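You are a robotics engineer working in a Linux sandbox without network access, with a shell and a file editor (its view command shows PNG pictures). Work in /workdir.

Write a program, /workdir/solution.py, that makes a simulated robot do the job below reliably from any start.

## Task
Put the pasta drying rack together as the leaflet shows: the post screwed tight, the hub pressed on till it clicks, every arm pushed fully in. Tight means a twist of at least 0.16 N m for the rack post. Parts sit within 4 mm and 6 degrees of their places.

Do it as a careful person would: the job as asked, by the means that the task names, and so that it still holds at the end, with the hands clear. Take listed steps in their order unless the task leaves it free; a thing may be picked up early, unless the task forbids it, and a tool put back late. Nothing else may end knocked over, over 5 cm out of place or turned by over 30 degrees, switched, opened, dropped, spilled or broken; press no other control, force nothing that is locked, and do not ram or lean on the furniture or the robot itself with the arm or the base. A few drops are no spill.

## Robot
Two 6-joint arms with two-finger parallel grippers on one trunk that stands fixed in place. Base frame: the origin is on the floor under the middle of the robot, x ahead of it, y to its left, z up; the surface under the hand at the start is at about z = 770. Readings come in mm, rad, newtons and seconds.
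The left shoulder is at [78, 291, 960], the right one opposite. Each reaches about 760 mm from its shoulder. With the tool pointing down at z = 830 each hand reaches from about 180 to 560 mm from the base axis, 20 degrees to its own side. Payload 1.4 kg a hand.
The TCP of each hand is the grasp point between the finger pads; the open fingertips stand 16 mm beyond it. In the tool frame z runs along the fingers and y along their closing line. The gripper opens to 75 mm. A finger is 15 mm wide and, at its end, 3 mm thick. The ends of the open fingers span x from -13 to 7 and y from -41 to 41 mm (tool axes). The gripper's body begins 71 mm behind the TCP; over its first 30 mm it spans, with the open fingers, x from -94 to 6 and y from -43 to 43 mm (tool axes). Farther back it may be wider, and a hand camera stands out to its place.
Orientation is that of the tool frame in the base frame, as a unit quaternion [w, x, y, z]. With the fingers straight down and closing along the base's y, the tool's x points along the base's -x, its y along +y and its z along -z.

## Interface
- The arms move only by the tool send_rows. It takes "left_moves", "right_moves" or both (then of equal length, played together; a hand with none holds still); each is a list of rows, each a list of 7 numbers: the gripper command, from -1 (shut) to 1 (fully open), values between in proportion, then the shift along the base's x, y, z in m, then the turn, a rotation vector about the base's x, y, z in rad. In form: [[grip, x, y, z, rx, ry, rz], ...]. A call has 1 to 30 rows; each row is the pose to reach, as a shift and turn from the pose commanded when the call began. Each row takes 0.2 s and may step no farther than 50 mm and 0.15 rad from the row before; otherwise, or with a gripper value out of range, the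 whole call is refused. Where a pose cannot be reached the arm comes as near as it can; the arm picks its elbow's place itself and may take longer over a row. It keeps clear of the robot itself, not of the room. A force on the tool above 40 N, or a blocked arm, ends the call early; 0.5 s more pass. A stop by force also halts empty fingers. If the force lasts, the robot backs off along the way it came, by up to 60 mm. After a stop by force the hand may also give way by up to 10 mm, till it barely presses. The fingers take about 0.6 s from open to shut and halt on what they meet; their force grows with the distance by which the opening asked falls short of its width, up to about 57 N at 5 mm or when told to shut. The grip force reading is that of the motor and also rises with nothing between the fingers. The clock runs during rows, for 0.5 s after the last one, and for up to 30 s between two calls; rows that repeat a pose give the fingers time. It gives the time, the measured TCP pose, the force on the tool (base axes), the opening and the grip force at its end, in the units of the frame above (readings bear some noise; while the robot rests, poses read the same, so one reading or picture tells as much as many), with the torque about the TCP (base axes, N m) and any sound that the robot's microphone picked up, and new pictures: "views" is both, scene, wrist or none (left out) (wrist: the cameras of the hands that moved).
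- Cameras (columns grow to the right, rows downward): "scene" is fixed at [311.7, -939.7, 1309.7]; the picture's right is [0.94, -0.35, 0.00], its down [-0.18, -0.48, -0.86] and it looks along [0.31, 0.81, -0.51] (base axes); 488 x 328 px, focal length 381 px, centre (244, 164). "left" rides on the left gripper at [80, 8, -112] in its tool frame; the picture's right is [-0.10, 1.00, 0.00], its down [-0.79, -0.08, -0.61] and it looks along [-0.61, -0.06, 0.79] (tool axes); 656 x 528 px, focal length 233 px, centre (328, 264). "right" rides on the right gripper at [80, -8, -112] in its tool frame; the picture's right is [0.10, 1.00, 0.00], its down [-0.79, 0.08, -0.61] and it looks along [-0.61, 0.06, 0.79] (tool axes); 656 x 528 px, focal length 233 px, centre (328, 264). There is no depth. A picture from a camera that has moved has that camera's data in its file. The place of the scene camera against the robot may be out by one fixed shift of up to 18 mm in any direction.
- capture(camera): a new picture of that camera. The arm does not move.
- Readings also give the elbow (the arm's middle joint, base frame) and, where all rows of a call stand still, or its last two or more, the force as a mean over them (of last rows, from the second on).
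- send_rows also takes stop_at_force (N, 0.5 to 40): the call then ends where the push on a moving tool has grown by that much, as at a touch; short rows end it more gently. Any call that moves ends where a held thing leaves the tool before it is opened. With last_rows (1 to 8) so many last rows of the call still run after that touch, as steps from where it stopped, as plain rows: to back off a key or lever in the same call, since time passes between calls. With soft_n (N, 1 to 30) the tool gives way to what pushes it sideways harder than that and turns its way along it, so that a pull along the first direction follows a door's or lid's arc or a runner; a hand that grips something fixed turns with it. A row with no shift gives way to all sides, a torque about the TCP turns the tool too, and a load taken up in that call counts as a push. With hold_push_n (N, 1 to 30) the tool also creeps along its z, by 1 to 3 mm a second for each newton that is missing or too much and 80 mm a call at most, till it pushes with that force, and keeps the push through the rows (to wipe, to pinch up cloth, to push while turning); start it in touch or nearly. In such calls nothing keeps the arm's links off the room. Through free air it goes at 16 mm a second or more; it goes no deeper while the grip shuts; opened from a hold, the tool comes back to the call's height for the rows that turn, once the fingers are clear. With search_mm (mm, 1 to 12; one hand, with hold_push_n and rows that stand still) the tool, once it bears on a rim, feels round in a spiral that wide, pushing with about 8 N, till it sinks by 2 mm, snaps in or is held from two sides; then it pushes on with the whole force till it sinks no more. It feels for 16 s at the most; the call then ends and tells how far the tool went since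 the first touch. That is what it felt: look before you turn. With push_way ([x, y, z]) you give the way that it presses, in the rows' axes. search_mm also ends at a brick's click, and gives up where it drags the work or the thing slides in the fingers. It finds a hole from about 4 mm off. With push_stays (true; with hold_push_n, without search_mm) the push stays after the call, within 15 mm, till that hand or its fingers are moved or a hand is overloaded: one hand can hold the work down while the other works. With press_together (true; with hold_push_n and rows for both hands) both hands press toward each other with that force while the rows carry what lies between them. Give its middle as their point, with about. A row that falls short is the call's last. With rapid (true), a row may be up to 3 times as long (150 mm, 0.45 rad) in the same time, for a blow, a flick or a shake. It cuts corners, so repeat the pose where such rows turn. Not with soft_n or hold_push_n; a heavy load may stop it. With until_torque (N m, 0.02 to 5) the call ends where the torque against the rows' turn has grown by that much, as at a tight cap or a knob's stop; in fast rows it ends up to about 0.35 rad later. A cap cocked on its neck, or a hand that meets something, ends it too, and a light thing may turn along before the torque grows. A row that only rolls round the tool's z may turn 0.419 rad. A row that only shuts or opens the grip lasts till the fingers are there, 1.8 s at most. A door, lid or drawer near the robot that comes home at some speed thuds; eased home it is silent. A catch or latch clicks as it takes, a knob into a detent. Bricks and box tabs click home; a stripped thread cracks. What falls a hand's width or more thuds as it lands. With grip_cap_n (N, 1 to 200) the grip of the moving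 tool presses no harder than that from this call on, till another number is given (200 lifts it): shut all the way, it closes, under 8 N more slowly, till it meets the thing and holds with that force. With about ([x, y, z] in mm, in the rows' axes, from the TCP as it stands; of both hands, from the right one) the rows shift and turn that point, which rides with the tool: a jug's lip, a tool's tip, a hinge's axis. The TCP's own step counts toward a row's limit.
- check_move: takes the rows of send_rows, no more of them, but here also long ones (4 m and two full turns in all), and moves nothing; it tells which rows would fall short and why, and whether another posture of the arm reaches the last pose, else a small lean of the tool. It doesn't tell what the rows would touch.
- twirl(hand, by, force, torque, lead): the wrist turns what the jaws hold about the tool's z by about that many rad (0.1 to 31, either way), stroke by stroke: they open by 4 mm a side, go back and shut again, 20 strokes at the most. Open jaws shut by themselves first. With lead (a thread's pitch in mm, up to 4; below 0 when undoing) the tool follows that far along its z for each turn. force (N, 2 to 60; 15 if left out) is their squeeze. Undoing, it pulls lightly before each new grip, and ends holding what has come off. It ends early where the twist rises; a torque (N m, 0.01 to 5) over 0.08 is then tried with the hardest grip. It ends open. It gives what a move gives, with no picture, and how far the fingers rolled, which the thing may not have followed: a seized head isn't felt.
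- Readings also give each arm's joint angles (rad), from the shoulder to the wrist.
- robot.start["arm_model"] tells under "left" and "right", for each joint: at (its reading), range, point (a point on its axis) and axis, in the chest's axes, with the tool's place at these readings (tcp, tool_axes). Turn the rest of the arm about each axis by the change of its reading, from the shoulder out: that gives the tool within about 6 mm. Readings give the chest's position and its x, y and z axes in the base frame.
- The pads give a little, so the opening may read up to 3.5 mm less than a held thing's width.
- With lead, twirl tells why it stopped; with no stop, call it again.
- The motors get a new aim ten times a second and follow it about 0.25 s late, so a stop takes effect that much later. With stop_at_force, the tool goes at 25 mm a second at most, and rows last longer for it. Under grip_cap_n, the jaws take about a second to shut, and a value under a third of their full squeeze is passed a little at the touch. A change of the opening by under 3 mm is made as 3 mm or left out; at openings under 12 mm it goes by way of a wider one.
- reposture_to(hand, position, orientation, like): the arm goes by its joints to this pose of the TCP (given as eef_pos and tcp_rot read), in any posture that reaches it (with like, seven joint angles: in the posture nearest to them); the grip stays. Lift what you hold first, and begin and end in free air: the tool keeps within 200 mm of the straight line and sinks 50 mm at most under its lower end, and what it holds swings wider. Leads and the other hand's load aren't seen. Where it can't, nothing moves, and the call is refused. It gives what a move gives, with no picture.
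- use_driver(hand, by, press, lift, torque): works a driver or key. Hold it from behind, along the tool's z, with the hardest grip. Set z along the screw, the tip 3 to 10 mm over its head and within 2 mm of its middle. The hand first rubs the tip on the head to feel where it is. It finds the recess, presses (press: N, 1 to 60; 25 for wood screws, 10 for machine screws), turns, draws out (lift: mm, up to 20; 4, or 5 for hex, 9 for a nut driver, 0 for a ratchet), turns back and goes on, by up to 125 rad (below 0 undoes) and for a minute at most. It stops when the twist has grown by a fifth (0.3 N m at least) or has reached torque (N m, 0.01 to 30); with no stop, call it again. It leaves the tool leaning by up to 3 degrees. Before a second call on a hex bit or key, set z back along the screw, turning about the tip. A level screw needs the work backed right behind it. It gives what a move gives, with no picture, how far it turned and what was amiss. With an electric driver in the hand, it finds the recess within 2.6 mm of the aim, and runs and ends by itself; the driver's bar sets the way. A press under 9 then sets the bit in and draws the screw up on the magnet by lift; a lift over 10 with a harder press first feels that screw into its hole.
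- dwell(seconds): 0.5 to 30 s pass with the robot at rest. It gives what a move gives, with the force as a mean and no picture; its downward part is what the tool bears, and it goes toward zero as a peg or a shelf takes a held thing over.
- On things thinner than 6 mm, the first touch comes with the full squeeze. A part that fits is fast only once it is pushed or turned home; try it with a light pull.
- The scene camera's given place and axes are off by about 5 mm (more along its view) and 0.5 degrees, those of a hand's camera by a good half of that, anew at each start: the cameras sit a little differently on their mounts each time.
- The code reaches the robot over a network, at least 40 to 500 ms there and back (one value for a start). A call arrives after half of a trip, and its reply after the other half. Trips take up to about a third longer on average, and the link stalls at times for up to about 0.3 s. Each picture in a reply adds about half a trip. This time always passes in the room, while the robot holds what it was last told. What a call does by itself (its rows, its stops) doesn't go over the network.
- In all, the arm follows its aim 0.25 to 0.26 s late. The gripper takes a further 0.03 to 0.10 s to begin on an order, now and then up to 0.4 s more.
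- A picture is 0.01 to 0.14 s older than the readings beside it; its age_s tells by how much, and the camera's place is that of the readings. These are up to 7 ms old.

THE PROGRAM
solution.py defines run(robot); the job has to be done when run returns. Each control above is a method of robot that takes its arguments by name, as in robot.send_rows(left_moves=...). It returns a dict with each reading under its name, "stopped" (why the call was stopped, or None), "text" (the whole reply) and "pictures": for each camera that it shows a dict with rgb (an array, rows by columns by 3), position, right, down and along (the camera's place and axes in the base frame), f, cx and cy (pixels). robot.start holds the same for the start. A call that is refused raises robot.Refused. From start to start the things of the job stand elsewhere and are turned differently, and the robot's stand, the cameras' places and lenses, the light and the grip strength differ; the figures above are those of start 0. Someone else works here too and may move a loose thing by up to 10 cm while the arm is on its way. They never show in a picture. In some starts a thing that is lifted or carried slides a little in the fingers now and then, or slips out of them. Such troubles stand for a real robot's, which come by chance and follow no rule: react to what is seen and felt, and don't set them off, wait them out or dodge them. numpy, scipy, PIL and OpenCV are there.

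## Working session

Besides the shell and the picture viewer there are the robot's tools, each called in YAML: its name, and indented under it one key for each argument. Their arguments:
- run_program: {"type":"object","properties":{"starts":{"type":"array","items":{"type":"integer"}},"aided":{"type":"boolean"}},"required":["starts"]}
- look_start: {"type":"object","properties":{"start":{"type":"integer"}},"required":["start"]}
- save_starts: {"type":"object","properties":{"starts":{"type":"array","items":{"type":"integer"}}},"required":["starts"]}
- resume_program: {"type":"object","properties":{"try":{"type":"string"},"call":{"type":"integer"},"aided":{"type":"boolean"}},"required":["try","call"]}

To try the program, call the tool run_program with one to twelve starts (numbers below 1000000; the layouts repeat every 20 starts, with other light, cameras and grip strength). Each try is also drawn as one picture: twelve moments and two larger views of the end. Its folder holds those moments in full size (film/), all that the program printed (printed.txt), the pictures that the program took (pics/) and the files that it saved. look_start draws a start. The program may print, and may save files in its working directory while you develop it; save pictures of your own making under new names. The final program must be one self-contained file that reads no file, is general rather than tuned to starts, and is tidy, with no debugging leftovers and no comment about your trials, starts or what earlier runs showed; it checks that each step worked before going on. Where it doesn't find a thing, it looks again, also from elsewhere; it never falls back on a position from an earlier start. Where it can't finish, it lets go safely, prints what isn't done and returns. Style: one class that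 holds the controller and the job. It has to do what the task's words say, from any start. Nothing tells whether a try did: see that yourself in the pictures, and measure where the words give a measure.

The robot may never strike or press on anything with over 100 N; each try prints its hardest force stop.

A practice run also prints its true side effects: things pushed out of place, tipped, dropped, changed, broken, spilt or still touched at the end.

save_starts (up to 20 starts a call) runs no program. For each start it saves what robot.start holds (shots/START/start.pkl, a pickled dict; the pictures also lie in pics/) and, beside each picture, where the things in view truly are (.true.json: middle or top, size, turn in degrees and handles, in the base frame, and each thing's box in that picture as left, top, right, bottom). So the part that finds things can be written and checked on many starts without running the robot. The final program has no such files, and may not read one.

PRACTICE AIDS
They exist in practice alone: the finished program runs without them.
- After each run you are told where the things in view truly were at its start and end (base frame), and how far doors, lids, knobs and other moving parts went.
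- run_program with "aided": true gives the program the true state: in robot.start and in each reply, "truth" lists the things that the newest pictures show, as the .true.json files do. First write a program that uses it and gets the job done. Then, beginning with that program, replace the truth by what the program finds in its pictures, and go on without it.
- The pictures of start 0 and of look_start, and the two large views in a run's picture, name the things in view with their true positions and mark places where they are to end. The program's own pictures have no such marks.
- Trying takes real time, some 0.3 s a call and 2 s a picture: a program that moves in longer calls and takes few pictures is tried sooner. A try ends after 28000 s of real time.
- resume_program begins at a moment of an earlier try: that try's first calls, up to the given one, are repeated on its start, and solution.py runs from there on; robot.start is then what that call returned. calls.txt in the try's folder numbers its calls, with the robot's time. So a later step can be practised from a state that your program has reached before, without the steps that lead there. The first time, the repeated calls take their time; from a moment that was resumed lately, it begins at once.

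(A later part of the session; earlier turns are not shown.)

run_program:
  starts: [4002,4104,4207,4309,4411,4513,4615,4716,50001,60017,700003,800018]

```text
start 4002: the program ran to its end; ended at 1189 s after 590 calls; force stops 0; side effects: none; picture: runs/057_start4002/film.png
truly, at the start (base frame, mm): rack arm middle [520.0, 109.0, 793.0], turned -90.0 degrees; rack arm middle [520.0, -391.0, 793.0], turned -90.0 degrees; rack arm middle [520.0, 154.0, 793.0], turned -90.0 degrees; rack arm middle [520.0, -436.0, 793.0], turned -90.0 degrees; rack arm middle [520.0, 199.0, 793.0], turned -90.0 degrees; rack arm middle [520.0, -481.0, 793.0], turned -90.0 degrees; rack arm middle [520.0, 244.0, 793.0], turned -90.0 degrees; rack arm middle [520.0, -526.0, 793.0], turned -90.0 degrees; rack post middle [553.0, -327.0, 801.0], turned -90.0 degrees; rack hub middle [510.0, 32.0, 806.0], turned -90.0 degrees; tea towel middle [514.0, 450.0, 771.0], its own corners [[719.0, 292.0, 771.0], [722.0, 593.0, 771.0], [319.0, 602.0, 771.0], [316.0, 300.0, 771.0]], 100% lying open
truly, at the end (base frame, mm): rack arm middle [463.0, -152.0, 1010.0], turned -8.0 degrees; rack arm middle [534.0, -135.0, 1010.0], turned 37.0 degrees; rack arm middle [572.0, -74.0, 1010.0], turned 81.0 degrees; rack arm middle [556.0, -1.0, 1010.0], turned 127.0 degrees; rack arm middle [494.0, 37.0, 1010.0], turned 171.0 degrees; rack arm middle [421.0, 20.0, 1010.0], turned -143.0 degrees; rack arm middle [383.0, -42.0, 1010.0], turned -99.0 degrees; rack arm middle [400.0, -114.0, 1010.0], turned -53.0 degrees; rack post middle [478.0, -58.0, 907.0], turned 142.0 degrees; rack hub middle [478.0, -58.0, 1027.0], turned 125.0 degrees; tea towel middle [514.0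, 450.0, 771.0], its own corners [[719.0, 292.0, 771.0], [722.0, 593.0, 771.0], [319.0, 602.0, 771.0], [316.0, 300.0, 771.0]], 100% lying open; green work board middle [569.0, -139.0, 783.0], turned -90.0 degrees; pasta rack foot middle [478.0, -58.0, 796.0], turned 119.0 degrees
truly, parts that move: pepper mill top turns from 0 (shut) to 360 (open) degrees: -0 at the start, -0 to -0 on the way, -0 at the end
The rack is put together.

start 4104: the program ran to its end; ended at 1222 s after 594 calls; force stops 0; side effects: none; picture: runs/057_start4104/film.png
truly, at the start (base frame, mm): rack arm middle [520.0, 109.0, 793.0], turned -90.0 degrees; rack arm middle [520.0, -391.0, 793.0], turned -90.0 degrees; rack arm middle [520.0, 154.0, 793.0], turned -90.0 degrees; rack arm middle [520.0, -436.0, 793.0], turned -90.0 degrees; rack arm middle [520.0, 199.0, 793.0], turned -90.0 degrees; rack arm middle [520.0, -481.0, 793.0], turned -90.0 degrees; rack arm middle [520.0, 244.0, 793.0], turned -90.0 degrees; rack arm middle [520.0, -526.0, 793.0], turned -90.0 degrees; rack post middle [553.0, -327.0, 801.0], turned -90.0 degrees; rack hub middle [510.0, 32.0, 806.0], turned -90.0 degrees; tea towel middle [514.0, 450.0, 771.0], its own corners [[719.0, 292.0, 771.0], [722.0, 593.0, 771.0], [319.0, 602.0, 771.0], [316.0, 300.0, 771.0]], 100% lying open
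truly, at the end (base frame, mm): rack arm middle [475.0, -152.0, 1010.0], turned 2.0 degrees; rack arm middle [543.0, -121.0, 1010.0], turned 48.0 degrees; rack arm middle [570.0, -53.0, 1010.0], turned 92.0 degrees; rack arm middle [540.0, 14.0, 1010.0], turned 137.0 degrees; rack arm middle [471.0, 41.0, 1010.0], turned -177.0 degrees; rack arm middle [404.0, 11.0, 1010.0], turned -133.0 degrees; rack arm middle [377.0, -56.0, 1010.0], turned -88.0 degrees; rack arm middle [407.0, -124.0, 1010.0], turned -43.0 degrees; rack post middle [474.0, -55.0, 907.0], turned -65.0 degrees; rack hub middle [474.0, -55.0, 1027.0], turned 180.0 degrees; tea towel middle [514.0, 450.0, 771.0], its own corners [[719.0, 292.0, 771.0], [722.0, 593.0, 771.0], [319.0, 602.0, 771.0], [316.0, 300.0, 771.0]], 100% lying open; green work board middle [569.0, -140.0, 783.0], turned -90.0 degrees; pasta rack foot middle [474.0, -55.0, 796.0], turned -89.0 degrees
The rack is put together.

start 4207: the program ran to its end; ended at 1187 s after 612 calls; force stops 0; side effects: none; picture: runs/057_start4207/film.png
truly, at the start (base frame, mm): rack arm middle [520.0, 109.0, 793.0], turned -90.0 degrees; rack arm middle [520.0, -391.0, 793.0], turned -90.0 degrees; rack arm middle [520.0, 154.0, 793.0], turned -90.0 degrees; rack arm middle [520.0, -436.0, 793.0], turned -90.0 degrees; rack arm middle [520.0, 199.0, 793.0], turned -90.0 degrees; rack arm middle [520.0, -481.0, 793.0], turned -90.0 degrees; rack arm middle [520.0, 244.0, 793.0], turned -90.0 degrees; rack arm middle [520.0, -526.0, 793.0], turned -90.0 degrees; rack post middle [553.0, -327.0, 801.0], turned -90.0 degrees; rack hub middle [510.0, 32.0, 806.0], turned -90.0 degrees; tea towel middle [514.0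, 450.0, 771.0], its own corners [[719.0, 292.0, 771.0], [722.0, 593.0, 771.0], [319.0, 602.0, 771.0], [316.0, 300.0, 771.0]], 100% lying open
truly, at the end (base frame, mm): rack arm middle [475.0, -156.0, 1010.0], turned -3.0 degrees; rack arm middle [545.0, -132.0, 1010.0], turned 43.0 degrees; rack arm middle [577.0, -66.0, 1010.0], turned 88.0 degrees; rack arm middle [553.0, 4.0, 1010.0], turned 133.0 degrees; rack arm middle [488.0, 36.0, 1010.0], turned 177.0 degrees; rack arm middle [417.0, 12.0, 1010.0], turned -138.0 degrees; rack arm middle [385.0, -54.0, 1010.0], turned -92.0 degrees; rack arm middle [409.0, -123.0, 1010.0], turned -48.0 degrees; rack post middle [481.0, -60.0, 907.0], turned 73.0 degrees; rack hub middle [481.0, -60.0, 1027.0], turned 130.0 degrees; tea towel middle [514.0, 450.0, 771.0], its own corners [[719.0, 292.0, 771.0], [722.0, 593.0, 771.0], [319.0, 602.0, 771.0], [316.0, 300.0, 771.0]], 100% lying open; green work board middle [570.0, -140.0, 783.0], turned -90.0 degrees; pasta rack foot middle [481.0, -60.0, 796.0], turned 46.0 degrees
truly, parts that move: pepper mill top turns from 0 (shut) to 360 (open) degrees: -0 at the start, -0 to -0 on the way, -0 at the end
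The rack is put together.

start 4309: the program ran to its end; ended at 1332 s after 575 calls; force stops 0; side effects: none; picture: runs/057_start4309/film.png
truly, at the start (base frame, mm): rack arm middle [520.0, 109.0, 793.0], turned -90.0 degrees; rack arm middle [520.0, -391.0, 793.0], turned -90.0 degrees; rack arm middle [520.0, 154.0, 793.0], turned -90.0 degrees; rack arm middle [520.0, -436.0, 793.0], turned -90.0 degrees; rack arm middle [520.0, 199.0, 793.0], turned -90.0 degrees; rack arm middle [520.0, -481.0, 793.0], turned -90.0 degrees; rack arm middle [520.0, 244.0, 793.0], turned -90.0 degrees; rack arm middle [520.0, -526.0, 793.0], turned -90.0 degrees; rack post middle [553.0, -327.0, 801.0], turned -90.0 degrees; rack hub middle [510.0, 32.0, 806.0], turned -90.0 degrees; tea towel middle [514.0, 450.0, 771.0], its own corners [[719.0, 292.0, 771.0], [722.0, 593.0, 771.0], [319.0, 602.0, 771.0], [316.0, 300.0, 771.0]], 100% lying open
truly, at the end (base frame, mm): rack arm middle [473.0, -158.0, 1010.0], turned -4.0 degrees; rack arm middle [542.0, -135.0, 1010.0], turned 42.0 degrees; rack arm middle [576.0, -69.0, 1010.0], turned 87.0 degrees; rack arm middle [552.0, 0.0, 1010.0], turned 132.0 degrees; rack arm middle [487.0, 33.0, 1010.0], turned 177.0 degrees; rack arm middle [417.0, 11.0, 1010.0], turned -138.0 degrees; rack arm middle [385.0, -55.0, 1010.0], turned -93.0 degrees; rack arm middle [408.0, -125.0, 1010.0], turned -48.0 degrees; rack post middle [480.0, -63.0, 907.0], turned 140.0 degrees; rack hub middle [480.0, -63.0, 1027.0], turned 130.0 degrees; tea towel middle [514.0, 450.0, 771.0], its own corners [[719.0, 292.0, 771.0], [722.0, 593.0, 771.0], [319.0, 602.0, 771.0], [316.0, 300.0, 771.0]], 100% lying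 open; green work board middle [570.0, -140.0, 783.0], turned -90.0 degrees; pasta rack foot middle [480.0, -63.0, 796.0], turned 115.0 degrees
The rack is put together.

start 4411: the program ran to its end; ended at 1103 s after 573 calls; force stops 0; side effects: none; picture: runs/057_start4411/film.png
truly, at the start (base frame, mm): rack arm middle [520.0, 109.0, 793.0], turned -90.0 degrees; rack arm middle [520.0, -391.0, 793.0], turned -90.0 degrees; rack arm middle [520.0, 154.0, 793.0], turned -90.0 degrees; rack arm middle [520.0, -436.0, 793.0], turned -90.0 degrees; rack arm middle [520.0, 199.0, 793.0], turned -90.0 degrees; rack arm middle [520.0, -481.0, 793.0], turned -90.0 degrees; rack arm middle [520.0, 244.0, 793.0], turned -90.0 degrees; rack arm middle [520.0, -526.0, 793.0], turned -90.0 degrees; rack post middle [553.0, -327.0, 801.0], turned -90.0 degrees; rack hub middle [510.0, 32.0, 806.0], turned -90.0 degrees; tea towel middle [514.0, 450.0, 771.0], its own corners [[719.0, 292.0, 771.0], [721.0, 593.0, 771.0], [318.0, 602.0, 771.0], [316.0, 300.0, 771.0]], 100% lying open
truly, at the end (base frame, mm): rack arm middle [476.0, -158.0, 1010.0], turned -3.0 degrees; rack arm middle [545.0, -136.0, 1010.0], turned 41.0 degrees; rack arm middle [578.0, -71.0, 1010.0], turned 86.0 degrees; rack arm middle [556.0, -1.0, 1010.0], turned 131.0 degrees; rack arm middle [490.0, 33.0, 1010.0], turned 176.0 degrees; rack arm middle [420.0, 11.0, 1010.0], turned -139.0 degrees; rack arm middle [387.0, -54.0, 1010.0], turned -94.0 degrees; rack arm middle [409.0, -124.0, 1010.0], turned -49.0 degrees; rack post middle [483.0, -62.0, 907.0], turned 162.0 degrees; rack hub middle [483.0, -62.0, 1027.0], turned 129.0 degrees; tea towel middle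 [514.0, 450.0, 771.0], its own corners [[719.0, 292.0, 771.0], [721.0, 593.0, 771.0], [318.0, 602.0, 771.0], [316.0, 300.0, 771.0]], 100% lying open; green work board middle [570.0, -140.0, 783.0], turned -90.0 degrees; pasta rack foot middle [483.0, -62.0, 796.0], turned 138.0 degrees
The rack is put together.

start 4513: the program ran to its end; ended at 1327 s after 576 calls; force stops 0; side effects: none; picture: runs/057_start4513/film.png
truly, at the start (base frame, mm): rack arm middle [520.0, 109.0, 793.0], turned -90.0 degrees; rack arm middle [520.0, -391.0, 793.0], turned -90.0 degrees; rack arm middle [520.0, 154.0, 793.0], turned -90.0 degrees; rack arm middle [520.0, -436.0, 793.0], turned -90.0 degrees; rack arm middle [520.0, 199.0, 793.0], turned -90.0 degrees; rack arm middle [520.0, -481.0, 793.0], turned -90.0 degrees; rack arm middle [520.0, 244.0, 793.0], turned -90.0 degrees; rack arm middle [520.0, -526.0, 793.0], turned -90.0 degrees; rack post middle [553.0, -327.0, 801.0], turned -90.0 degrees; rack hub middle [510.0, 32.0, 806.0], turned -90.0 degrees; tea towel middle [514.0, 450.0, 771.0], its own corners [[719.0, 292.0, 771.0], [721.0, 593.0, 771.0], [318.0, 602.0, 771.0], [316.0, 300.0, 771.0]], 100% lying open
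truly, at the end (base frame, mm): rack arm middle [475.0, -154.0, 1010.0], turned -3.0 degrees; rack arm middle [545.0, -131.0, 1010.0], turned 42.0 degrees; rack arm middle [578.0, -67.0, 1010.0], turned 86.0 degrees; rack arm middle [555.0, 4.0, 1010.0], turned 132.0 degrees; rack arm middle [490.0, 37.0, 1010.0], turned 176.0 degrees; rack arm middle [420.0, 14.0, 1010.0], turned -138.0 degrees; rack arm middle [387.0, -51.0, 1010.0], turned -94.0 degrees; rack arm middle [409.0, -122.0, 1010.0], turned -48.0 degrees; rack post middle [482.0, -59.0, 907.0], turned -97.0 degrees; rack hub middle [482.0, -59.0, 1027.0], turned 130.0 degrees; tea towel middle [514.0, 450.0, 771.0], its own corners [[719.0, 292.0, 771.0], [721.0, 593.0, 771.0], [318.0, 602.0, 771.0], [316.0, 300.0, 771.0]], 100% lying open; green work board middle [570.0, -139.0, 783.0], turned -90.0 degrees; pasta rack foot middle [482.0, -59.0, 796.0], turned -122.0 degrees
Setback: the hub is not seen where it should be.
The rack is put together.

start 4615: the program ran to its end; ended at 1156 s after 567 calls; force stops 0; side effects: none; picture: runs/057_start4615/film.png
truly, at the start (base frame, mm): rack arm middle [520.0, 109.0, 793.0], turned -90.0 degrees; rack arm middle [520.0, -391.0, 793.0], turned -90.0 degrees; rack arm middle [520.0, 154.0, 793.0], turned -90.0 degrees; rack arm middle [520.0, -436.0, 793.0], turned -90.0 degrees; rack arm middle [520.0, 199.0, 793.0], turned -90.0 degrees; rack arm middle [520.0, -481.0, 793.0], turned -90.0 degrees; rack arm middle [520.0, 244.0, 793.0], turned -90.0 degrees; rack arm middle [520.0, -526.0, 793.0], turned -90.0 degrees; rack post middle [553.0, -327.0, 801.0], turned -90.0 degrees; rack hub middle [510.0, 32.0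, 806.0], turned -90.0 degrees; tea towel middle [514.0, 450.0, 771.0], its own corners [[719.0, 292.0, 771.0], [722.0, 593.0, 771.0], [319.0, 602.0, 771.0], [316.0, 300.0, 771.0]], 100% lying open
truly, at the end (base frame, mm): rack arm middle [471.0, -148.0, 1010.0], turned -2.0 degrees; rack arm middle [540.0, -124.0, 1010.0], turned 43.0 degrees; rack arm middle [572.0, -58.0, 1010.0], turned 88.0 degrees; rack arm middle [548.0, 11.0, 1010.0], turned 133.0 degrees; rack arm middle [482.0, 44.0, 1010.0], turned 178.0 degrees; rack arm middle [412.0, 19.0, 1010.0], turned -137.0 degrees; rack arm middle [381.0, -47.0, 1010.0], turned -92.0 degrees; rack arm middle [405.0, -117.0, 1010.0], turned -47.0 degrees; rack post middle [476.0, -52.0, 907.0], turned -164.0 degrees; rack hub middle [476.0, -52.0, 1027.0], turned 131.0 degrees; tea towel middle [514.0, 450.0, 771.0], its own corners [[719.0, 292.0, 771.0], [722.0, 593.0, 771.0], [319.0, 602.0, 771.0], [316.0, 300.0, 771.0]], 100% lying open; green work board middle [570.0, -140.0, 783.0], turned -90.0 degrees; pasta rack foot middle [476.0, -52.0, 796.0], turned 169.0 degrees
The rack is put together.

start 4716: the program ran to its end; ended at 1152 s after 563 calls; force stops 0; side effects: none; picture: runs/057_start4716/film.png
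truly, at the start (base frame, mm): rack arm middle [520.0, 109.0, 793.0], turned -90.0 degrees; rack arm middle [520.0, -391.0, 793.0], turned -90.0 degrees; rack arm middle [520.0, 154.0, 793.0], turned -90.0 degrees; rack arm middle [520.0, -436.0, 793.0], turned -90.0 degrees; rack arm middle [520.0, 199.0, 793.0], turned -90.0 degrees; rack arm middle [520.0, -481.0, 793.0], turned -90.0 degrees; rack arm middle [520.0, 244.0, 793.0], turned -90.0 degrees; rack arm middle [520.0, -526.0, 793.0], turned -90.0 degrees; rack post middle [553.0, -327.0, 801.0], turned -90.0 degrees; rack hub middle [510.0, 32.0, 806.0], turned -90.0 degrees; tea towel middle [514.0, 450.0, 771.0], its own corners [[719.0, 292.0, 771.0], [722.0, 593.0, 771.0], [319.0, 602.0, 771.0], [316.0, 300.0, 771.0]], 100% lying open
truly, at the end (base frame, mm): rack arm middle [476.0, -155.0, 1010.0], turned 1.0 degrees; rack arm middle [544.0, -127.0, 1010.0], turned 46.0 degrees; rack arm middle [573.0, -60.0, 1010.0], turned 90.0 degrees; rack arm middle [546.0, 9.0, 1010.0], turned 136.0 degrees; rack arm middle [479.0, 38.0, 1010.0], turned 180.0 degrees; rack arm middle [410.0, 11.0, 1010.0], turned -135.0 degrees; rack arm middle [381.0, -57.0, 1010.0], turned -90.0 degrees; rack arm middle [408.0, -125.0, 1010.0], turned -45.0 degrees; rack post middle [477.0, -58.0, 907.0], turned -75.0 degrees; rack hub middle [477.0, -58.0, 1027.0], turned 133.0 degrees; tea towel middle [514.0, 450.0, 771.0], its own corners [[719.0, 292.0, 771.0], [722.0, 593.0, 771.0], [319.0, 602.0, 771.0], [316.0, 300.0, 771.0]], 100% lying open; green work board middle [569.0, -140.0, 783.0], turned -90.0 degrees; pasta rack foot middle [477.0, -58.0, 796.0], turned -99.0 degrees
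truly, parts that move: tomato ketchup bottle flip lid turns from 0 (shut) to 150 (open) degrees: -0 at the start, -0 to -0 on the way, -0 at the end
The rack is put together.

start 50001: the program ran to its end; ended at 1142 s after 576 calls; force stops 0; side effects: none; picture: runs/057_start50001/film.png
truly, at the start (base frame, mm): rack arm middle [520.0, 109.0, 793.0], turned -90.0 degrees; rack arm middle [520.0, -391.0, 793.0], turned -90.0 degrees; rack arm middle [520.0, 154.0, 793.0], turned -90.0 degrees; rack arm middle [520.0, -436.0, 793.0], turned -90.0 degrees; rack arm middle [520.0, 199.0, 793.0], turned -90.0 degrees; rack arm middle [520.0, -481.0, 793.0], turned -90.0 degrees; rack arm middle [520.0, 244.0, 793.0], turned -90.0 degrees; rack arm middle [520.0, -526.0, 793.0], turned -90.0 degrees; rack post middle [553.0, -327.0, 801.0], turned -90.0 degrees; rack hub middle [510.0, 32.0, 806.0], turned -90.0 degrees; tea towel middle [514.0, 450.0, 771.0], its own corners [[719.0, 292.0, 771.0], [721.0, 593.0, 771.0], [318.0, 602.0, 771.0], [316.0, 300.0, 771.0]], 100% lying open
truly, at the end (base frame, mm): rack arm middle [476.0, -154.0, 1010.0], turned 0.0 degrees; rack arm middle [545.0, -127.0, 1010.0], turned 45.0 degrees; rack arm middle [574.0, -59.0, 1010.0], turned 90.0 degrees; rack arm middle [547.0, 9.0, 1010.0], turned 135.0 degrees; rack arm middle [480.0, 38.0, 1010.0], turned 179.0 degrees; rack arm middle [411.0, 11.0, 1010.0], turned -135.0 degrees; rack arm middle [382.0, -57.0, 1010.0], turned -90.0 degrees; rack arm middle [409.0, -125.0, 1010.0], turned -45.0 degrees; rack post middle [478.0, -58.0, 907.0], turned -77.0 degrees; rack hub middle [478.0, -58.0, 1027.0], turned 133.0 degrees; tea towel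 middle [514.0, 450.0, 771.0], its own corners [[719.0, 292.0, 771.0], [721.0, 593.0, 771.0], [318.0, 602.0, 771.0], [316.0, 300.0, 771.0]], 100% lying open; green work board middle [570.0, -139.0, 783.0], turned -90.0 degrees; pasta rack foot middle [478.0, -58.0, 796.0], turned -102.0 degrees
truly, parts that move: pepper mill top turns from 0 (shut) to 360 (open) degrees: 0 at the start, 0 to 0 on the way, 0 at the end
The rack is put together.

start 60017: the program ran to its end; ended at 1234 s after 592 calls; force stops 0; side effects: none; picture: runs/057_start60017/film.png
truly, at the start (base frame, mm): rack arm middle [520.0, 109.0, 793.0], turned -90.0 degrees; rack arm middle [520.0, -391.0, 793.0], turned -90.0 degrees; rack arm middle [520.0, 154.0, 793.0], turned -90.0 degrees; rack arm middle [520.0, -436.0, 793.0], turned -90.0 degrees; rack arm middle [520.0, 199.0, 793.0], turned -90.0 degrees; rack arm middle [520.0, -481.0, 793.0], turned -90.0 degrees; rack arm middle [520.0, 244.0, 793.0], turned -90.0 degrees; rack arm middle [520.0, -526.0, 793.0], turned -90.0 degrees; rack post middle [553.0, -327.0, 801.0], turned -90.0 degrees; rack hub middle [510.0, 32.0, 806.0], turned -90.0 degrees; tea towel middle [514.0, 450.0, 771.0], its own corners [[719.0, 292.0, 771.0], [722.0, 593.0, 771.0], [319.0, 602.0, 771.0], [316.0, 300.0, 771.0]], 100% lying open
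truly, at the end (base frame, mm): rack arm middle [470.0, -151.0, 1010.0], turned -3.0 degrees; rack arm middle [539.0, -127.0, 1010.0], turned 42.0 degrees; rack arm middle [571.0, -61.0, 1010.0], turned 88.0 degrees; rack arm middle [547.0, 9.0, 1010.0], turned 133.0 degrees; rack arm middle [481.0, 41.0, 1010.0], turned 178.0 degrees; rack arm middle [412.0, 16.0, 1010.0], turned -137.0 degrees; rack arm middle [380.0, -50.0, 1010.0], turned -92.0 degrees; rack arm middle [404.0, -119.0, 1010.0], turned -47.0 degrees; rack post middle [476.0, -55.0, 907.0], turned -140.0 degrees; rack hub middle [476.0, -55.0, 1027.0], turned 131.0 degrees; tea towel middle [514.0, 450.0, 771.0], its own corners [[719.0, 292.0, 771.0], [722.0, 593.0, 771.0], [319.0, 602.0, 771.0], [316.0, 300.0, 771.0]], 100% lying open; green work board middle [569.0, -140.0, 783.0], turned -90.0 degrees; pasta rack foot middle [476.0, -55.0, 796.0], turned -164.0 degrees
truly, parts that move: pepper mill top turns from 0 (shut) to 360 (open) degrees: -0 at the start, -0 to -0 on the way, -0 at the end
Setback: the hub is not seen where it should be.
The rack is put together.

start 700003: the program ran to its end; ended at 1153 s after 590 calls; force stops 0; side effects: none; picture: runs/057_start700003/film.png
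truly, at the start (base frame, mm): rack arm middle [520.0, 109.0, 793.0], turned -90.0 degrees; rack arm middle [520.0, -391.0, 793.0], turned -90.0 degrees; rack arm middle [520.0, 154.0, 793.0], turned -90.0 degrees; rack arm middle [520.0, -436.0, 793.0], turned -90.0 degrees; rack arm middle [520.0, 199.0, 793.0], turned -90.0 degrees; rack arm middle [520.0, -481.0, 793.0], turned -90.0 degrees; rack arm middle [520.0, 244.0, 793.0], turned -90.0 degrees; rack arm middle [520.0, -526.0, 793.0], turned -90.0 degrees; rack post middle [553.0, -327.0, 801.0], turned -90.0 degrees; rack hub middle [510.0, 32.0, 806.0], turned -90.0 degrees; tea towel middle [514.0, 450.0, 771.0], its own corners [[719.0, 292.0, 771.0], [721.0, 593.0, 771.0], [318.0, 602.0, 771.0], [316.0, 300.0, 771.0]], 100% lying open
truly, at the end (base frame, mm): rack arm middle [466.0, -152.0, 1010.0], turned -5.0 degrees; rack arm middle [536.0, -131.0, 1010.0], turned 40.0 degrees; rack arm middle [572.0, -67.0, 1010.0], turned 84.0 degrees; rack arm middle [551.0, 4.0, 1010.0], turned 130.0 degrees; rack arm middle [487.0, 39.0, 1010.0], turned 175.0 degrees; rack arm middle [416.0, 19.0, 1010.0], turned -140.0 degrees; rack arm middle [381.0, -45.0, 1010.0], turned -96.0 degrees; rack arm middle [401.0, -116.0, 1010.0], turned -50.0 degrees; rack post middle [476.0, -56.0, 907.0], turned -128.0 degrees; rack hub middle [476.0, -56.0, 1027.0], turned 128.0 degrees; tea towel middle [514.0, 450.0, 771.0], its own corners [[719.0, 292.0, 771.0], [721.0, 593.0, 771.0], [318.0, 602.0, 771.0], [316.0, 300.0, 771.0]], 100% lying open; green work board middle [570.0, -139.0, 783.0], turned -90.0 degrees; pasta rack foot middle [476.0, -56.0, 796.0], turned -152.0 degrees
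The rack is put together.

start 800018: the program ran to its end; ended at 1318 s after 581 calls; force stops 0; side effects: none; picture: runs/057_start800018/film.png
truly, at the start (base frame, mm): rack arm middle [520.0, 109.0, 793.0], turned -90.0 degrees; rack arm middle [520.0, -391.0, 793.0], turned -90.0 degrees; rack arm middle [520.0, 154.0, 793.0], turned -90.0 degrees; rack arm middle [520.0, -436.0, 793.0], turned -90.0 degrees; rack arm middle [520.0, 199.0, 793.0], turned -90.0 degrees; rack arm middle [520.0, -481.0, 793.0], turned -90.0 degrees; rack arm middle [520.0, 244.0, 793.0], turned -90.0 degrees; rack arm middle [520.0, -526.0, 793.0], turned -90.0 degrees; rack post middle [553.0, -327.0, 801.0], turned -90.0 degrees; rack hub middle [510.0, 32.0, 806.0], turned -90.0 degrees; tea towel middle [514.0, 450.0, 771.0], its own corners [[719.0, 292.0, 771.0], [721.0, 593.0, 771.0], [318.0, 602.0, 771.0], [316.0, 300.0, 771.0]], 100% lying open
truly, at the end (base frame, mm): rack arm middle [463.0, -150.0, 1010.0], turned -8.0 degrees; rack arm middle [535.0, -132.0, 1010.0], turned 37.0 degrees; rack arm middle [573.0, -68.0, 1010.0], turned 83.0 degrees; rack arm middle [555.0, 2.0, 1010.0], turned 128.0 degrees; rack arm middle [493.0, 40.0, 1010.0], turned 172.0 degrees; rack arm middle [420.0, 22.0, 1010.0], turned -142.0 degrees; rack arm middle [383.0, -40.0, 1010.0], turned -98.0 degrees; rack arm middle [401.0, -111.0, 1010.0], turned -53.0 degrees; rack post middle [478.0, -55.0, 907.0], turned 127.0 degrees; rack hub middle [478.0, -55.0, 1027.0], turned 126.0 degrees; tea towel middle [514.0, 450.0, 771.0], its own corners [[719.0, 292.0, 771.0], [721.0, 593.0, 771.0], [318.0, 602.0, 771.0], [316.0, 300.0, 771.0]], 100%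 lying open; green work board middle [569.0, -139.0, 783.0], turned -90.0 degrees; pasta rack foot middle [478.0, -55.0, 796.0], turned 103.0 degrees
The rack is put together.
```

```bash
cd /workdir && cmp solution.py tmp/final_055.py && echo same && python3 -m py_compile solution.py && echo compiles && wc -l solution.py
```

```text
same
compiles
1779 solution.py
```

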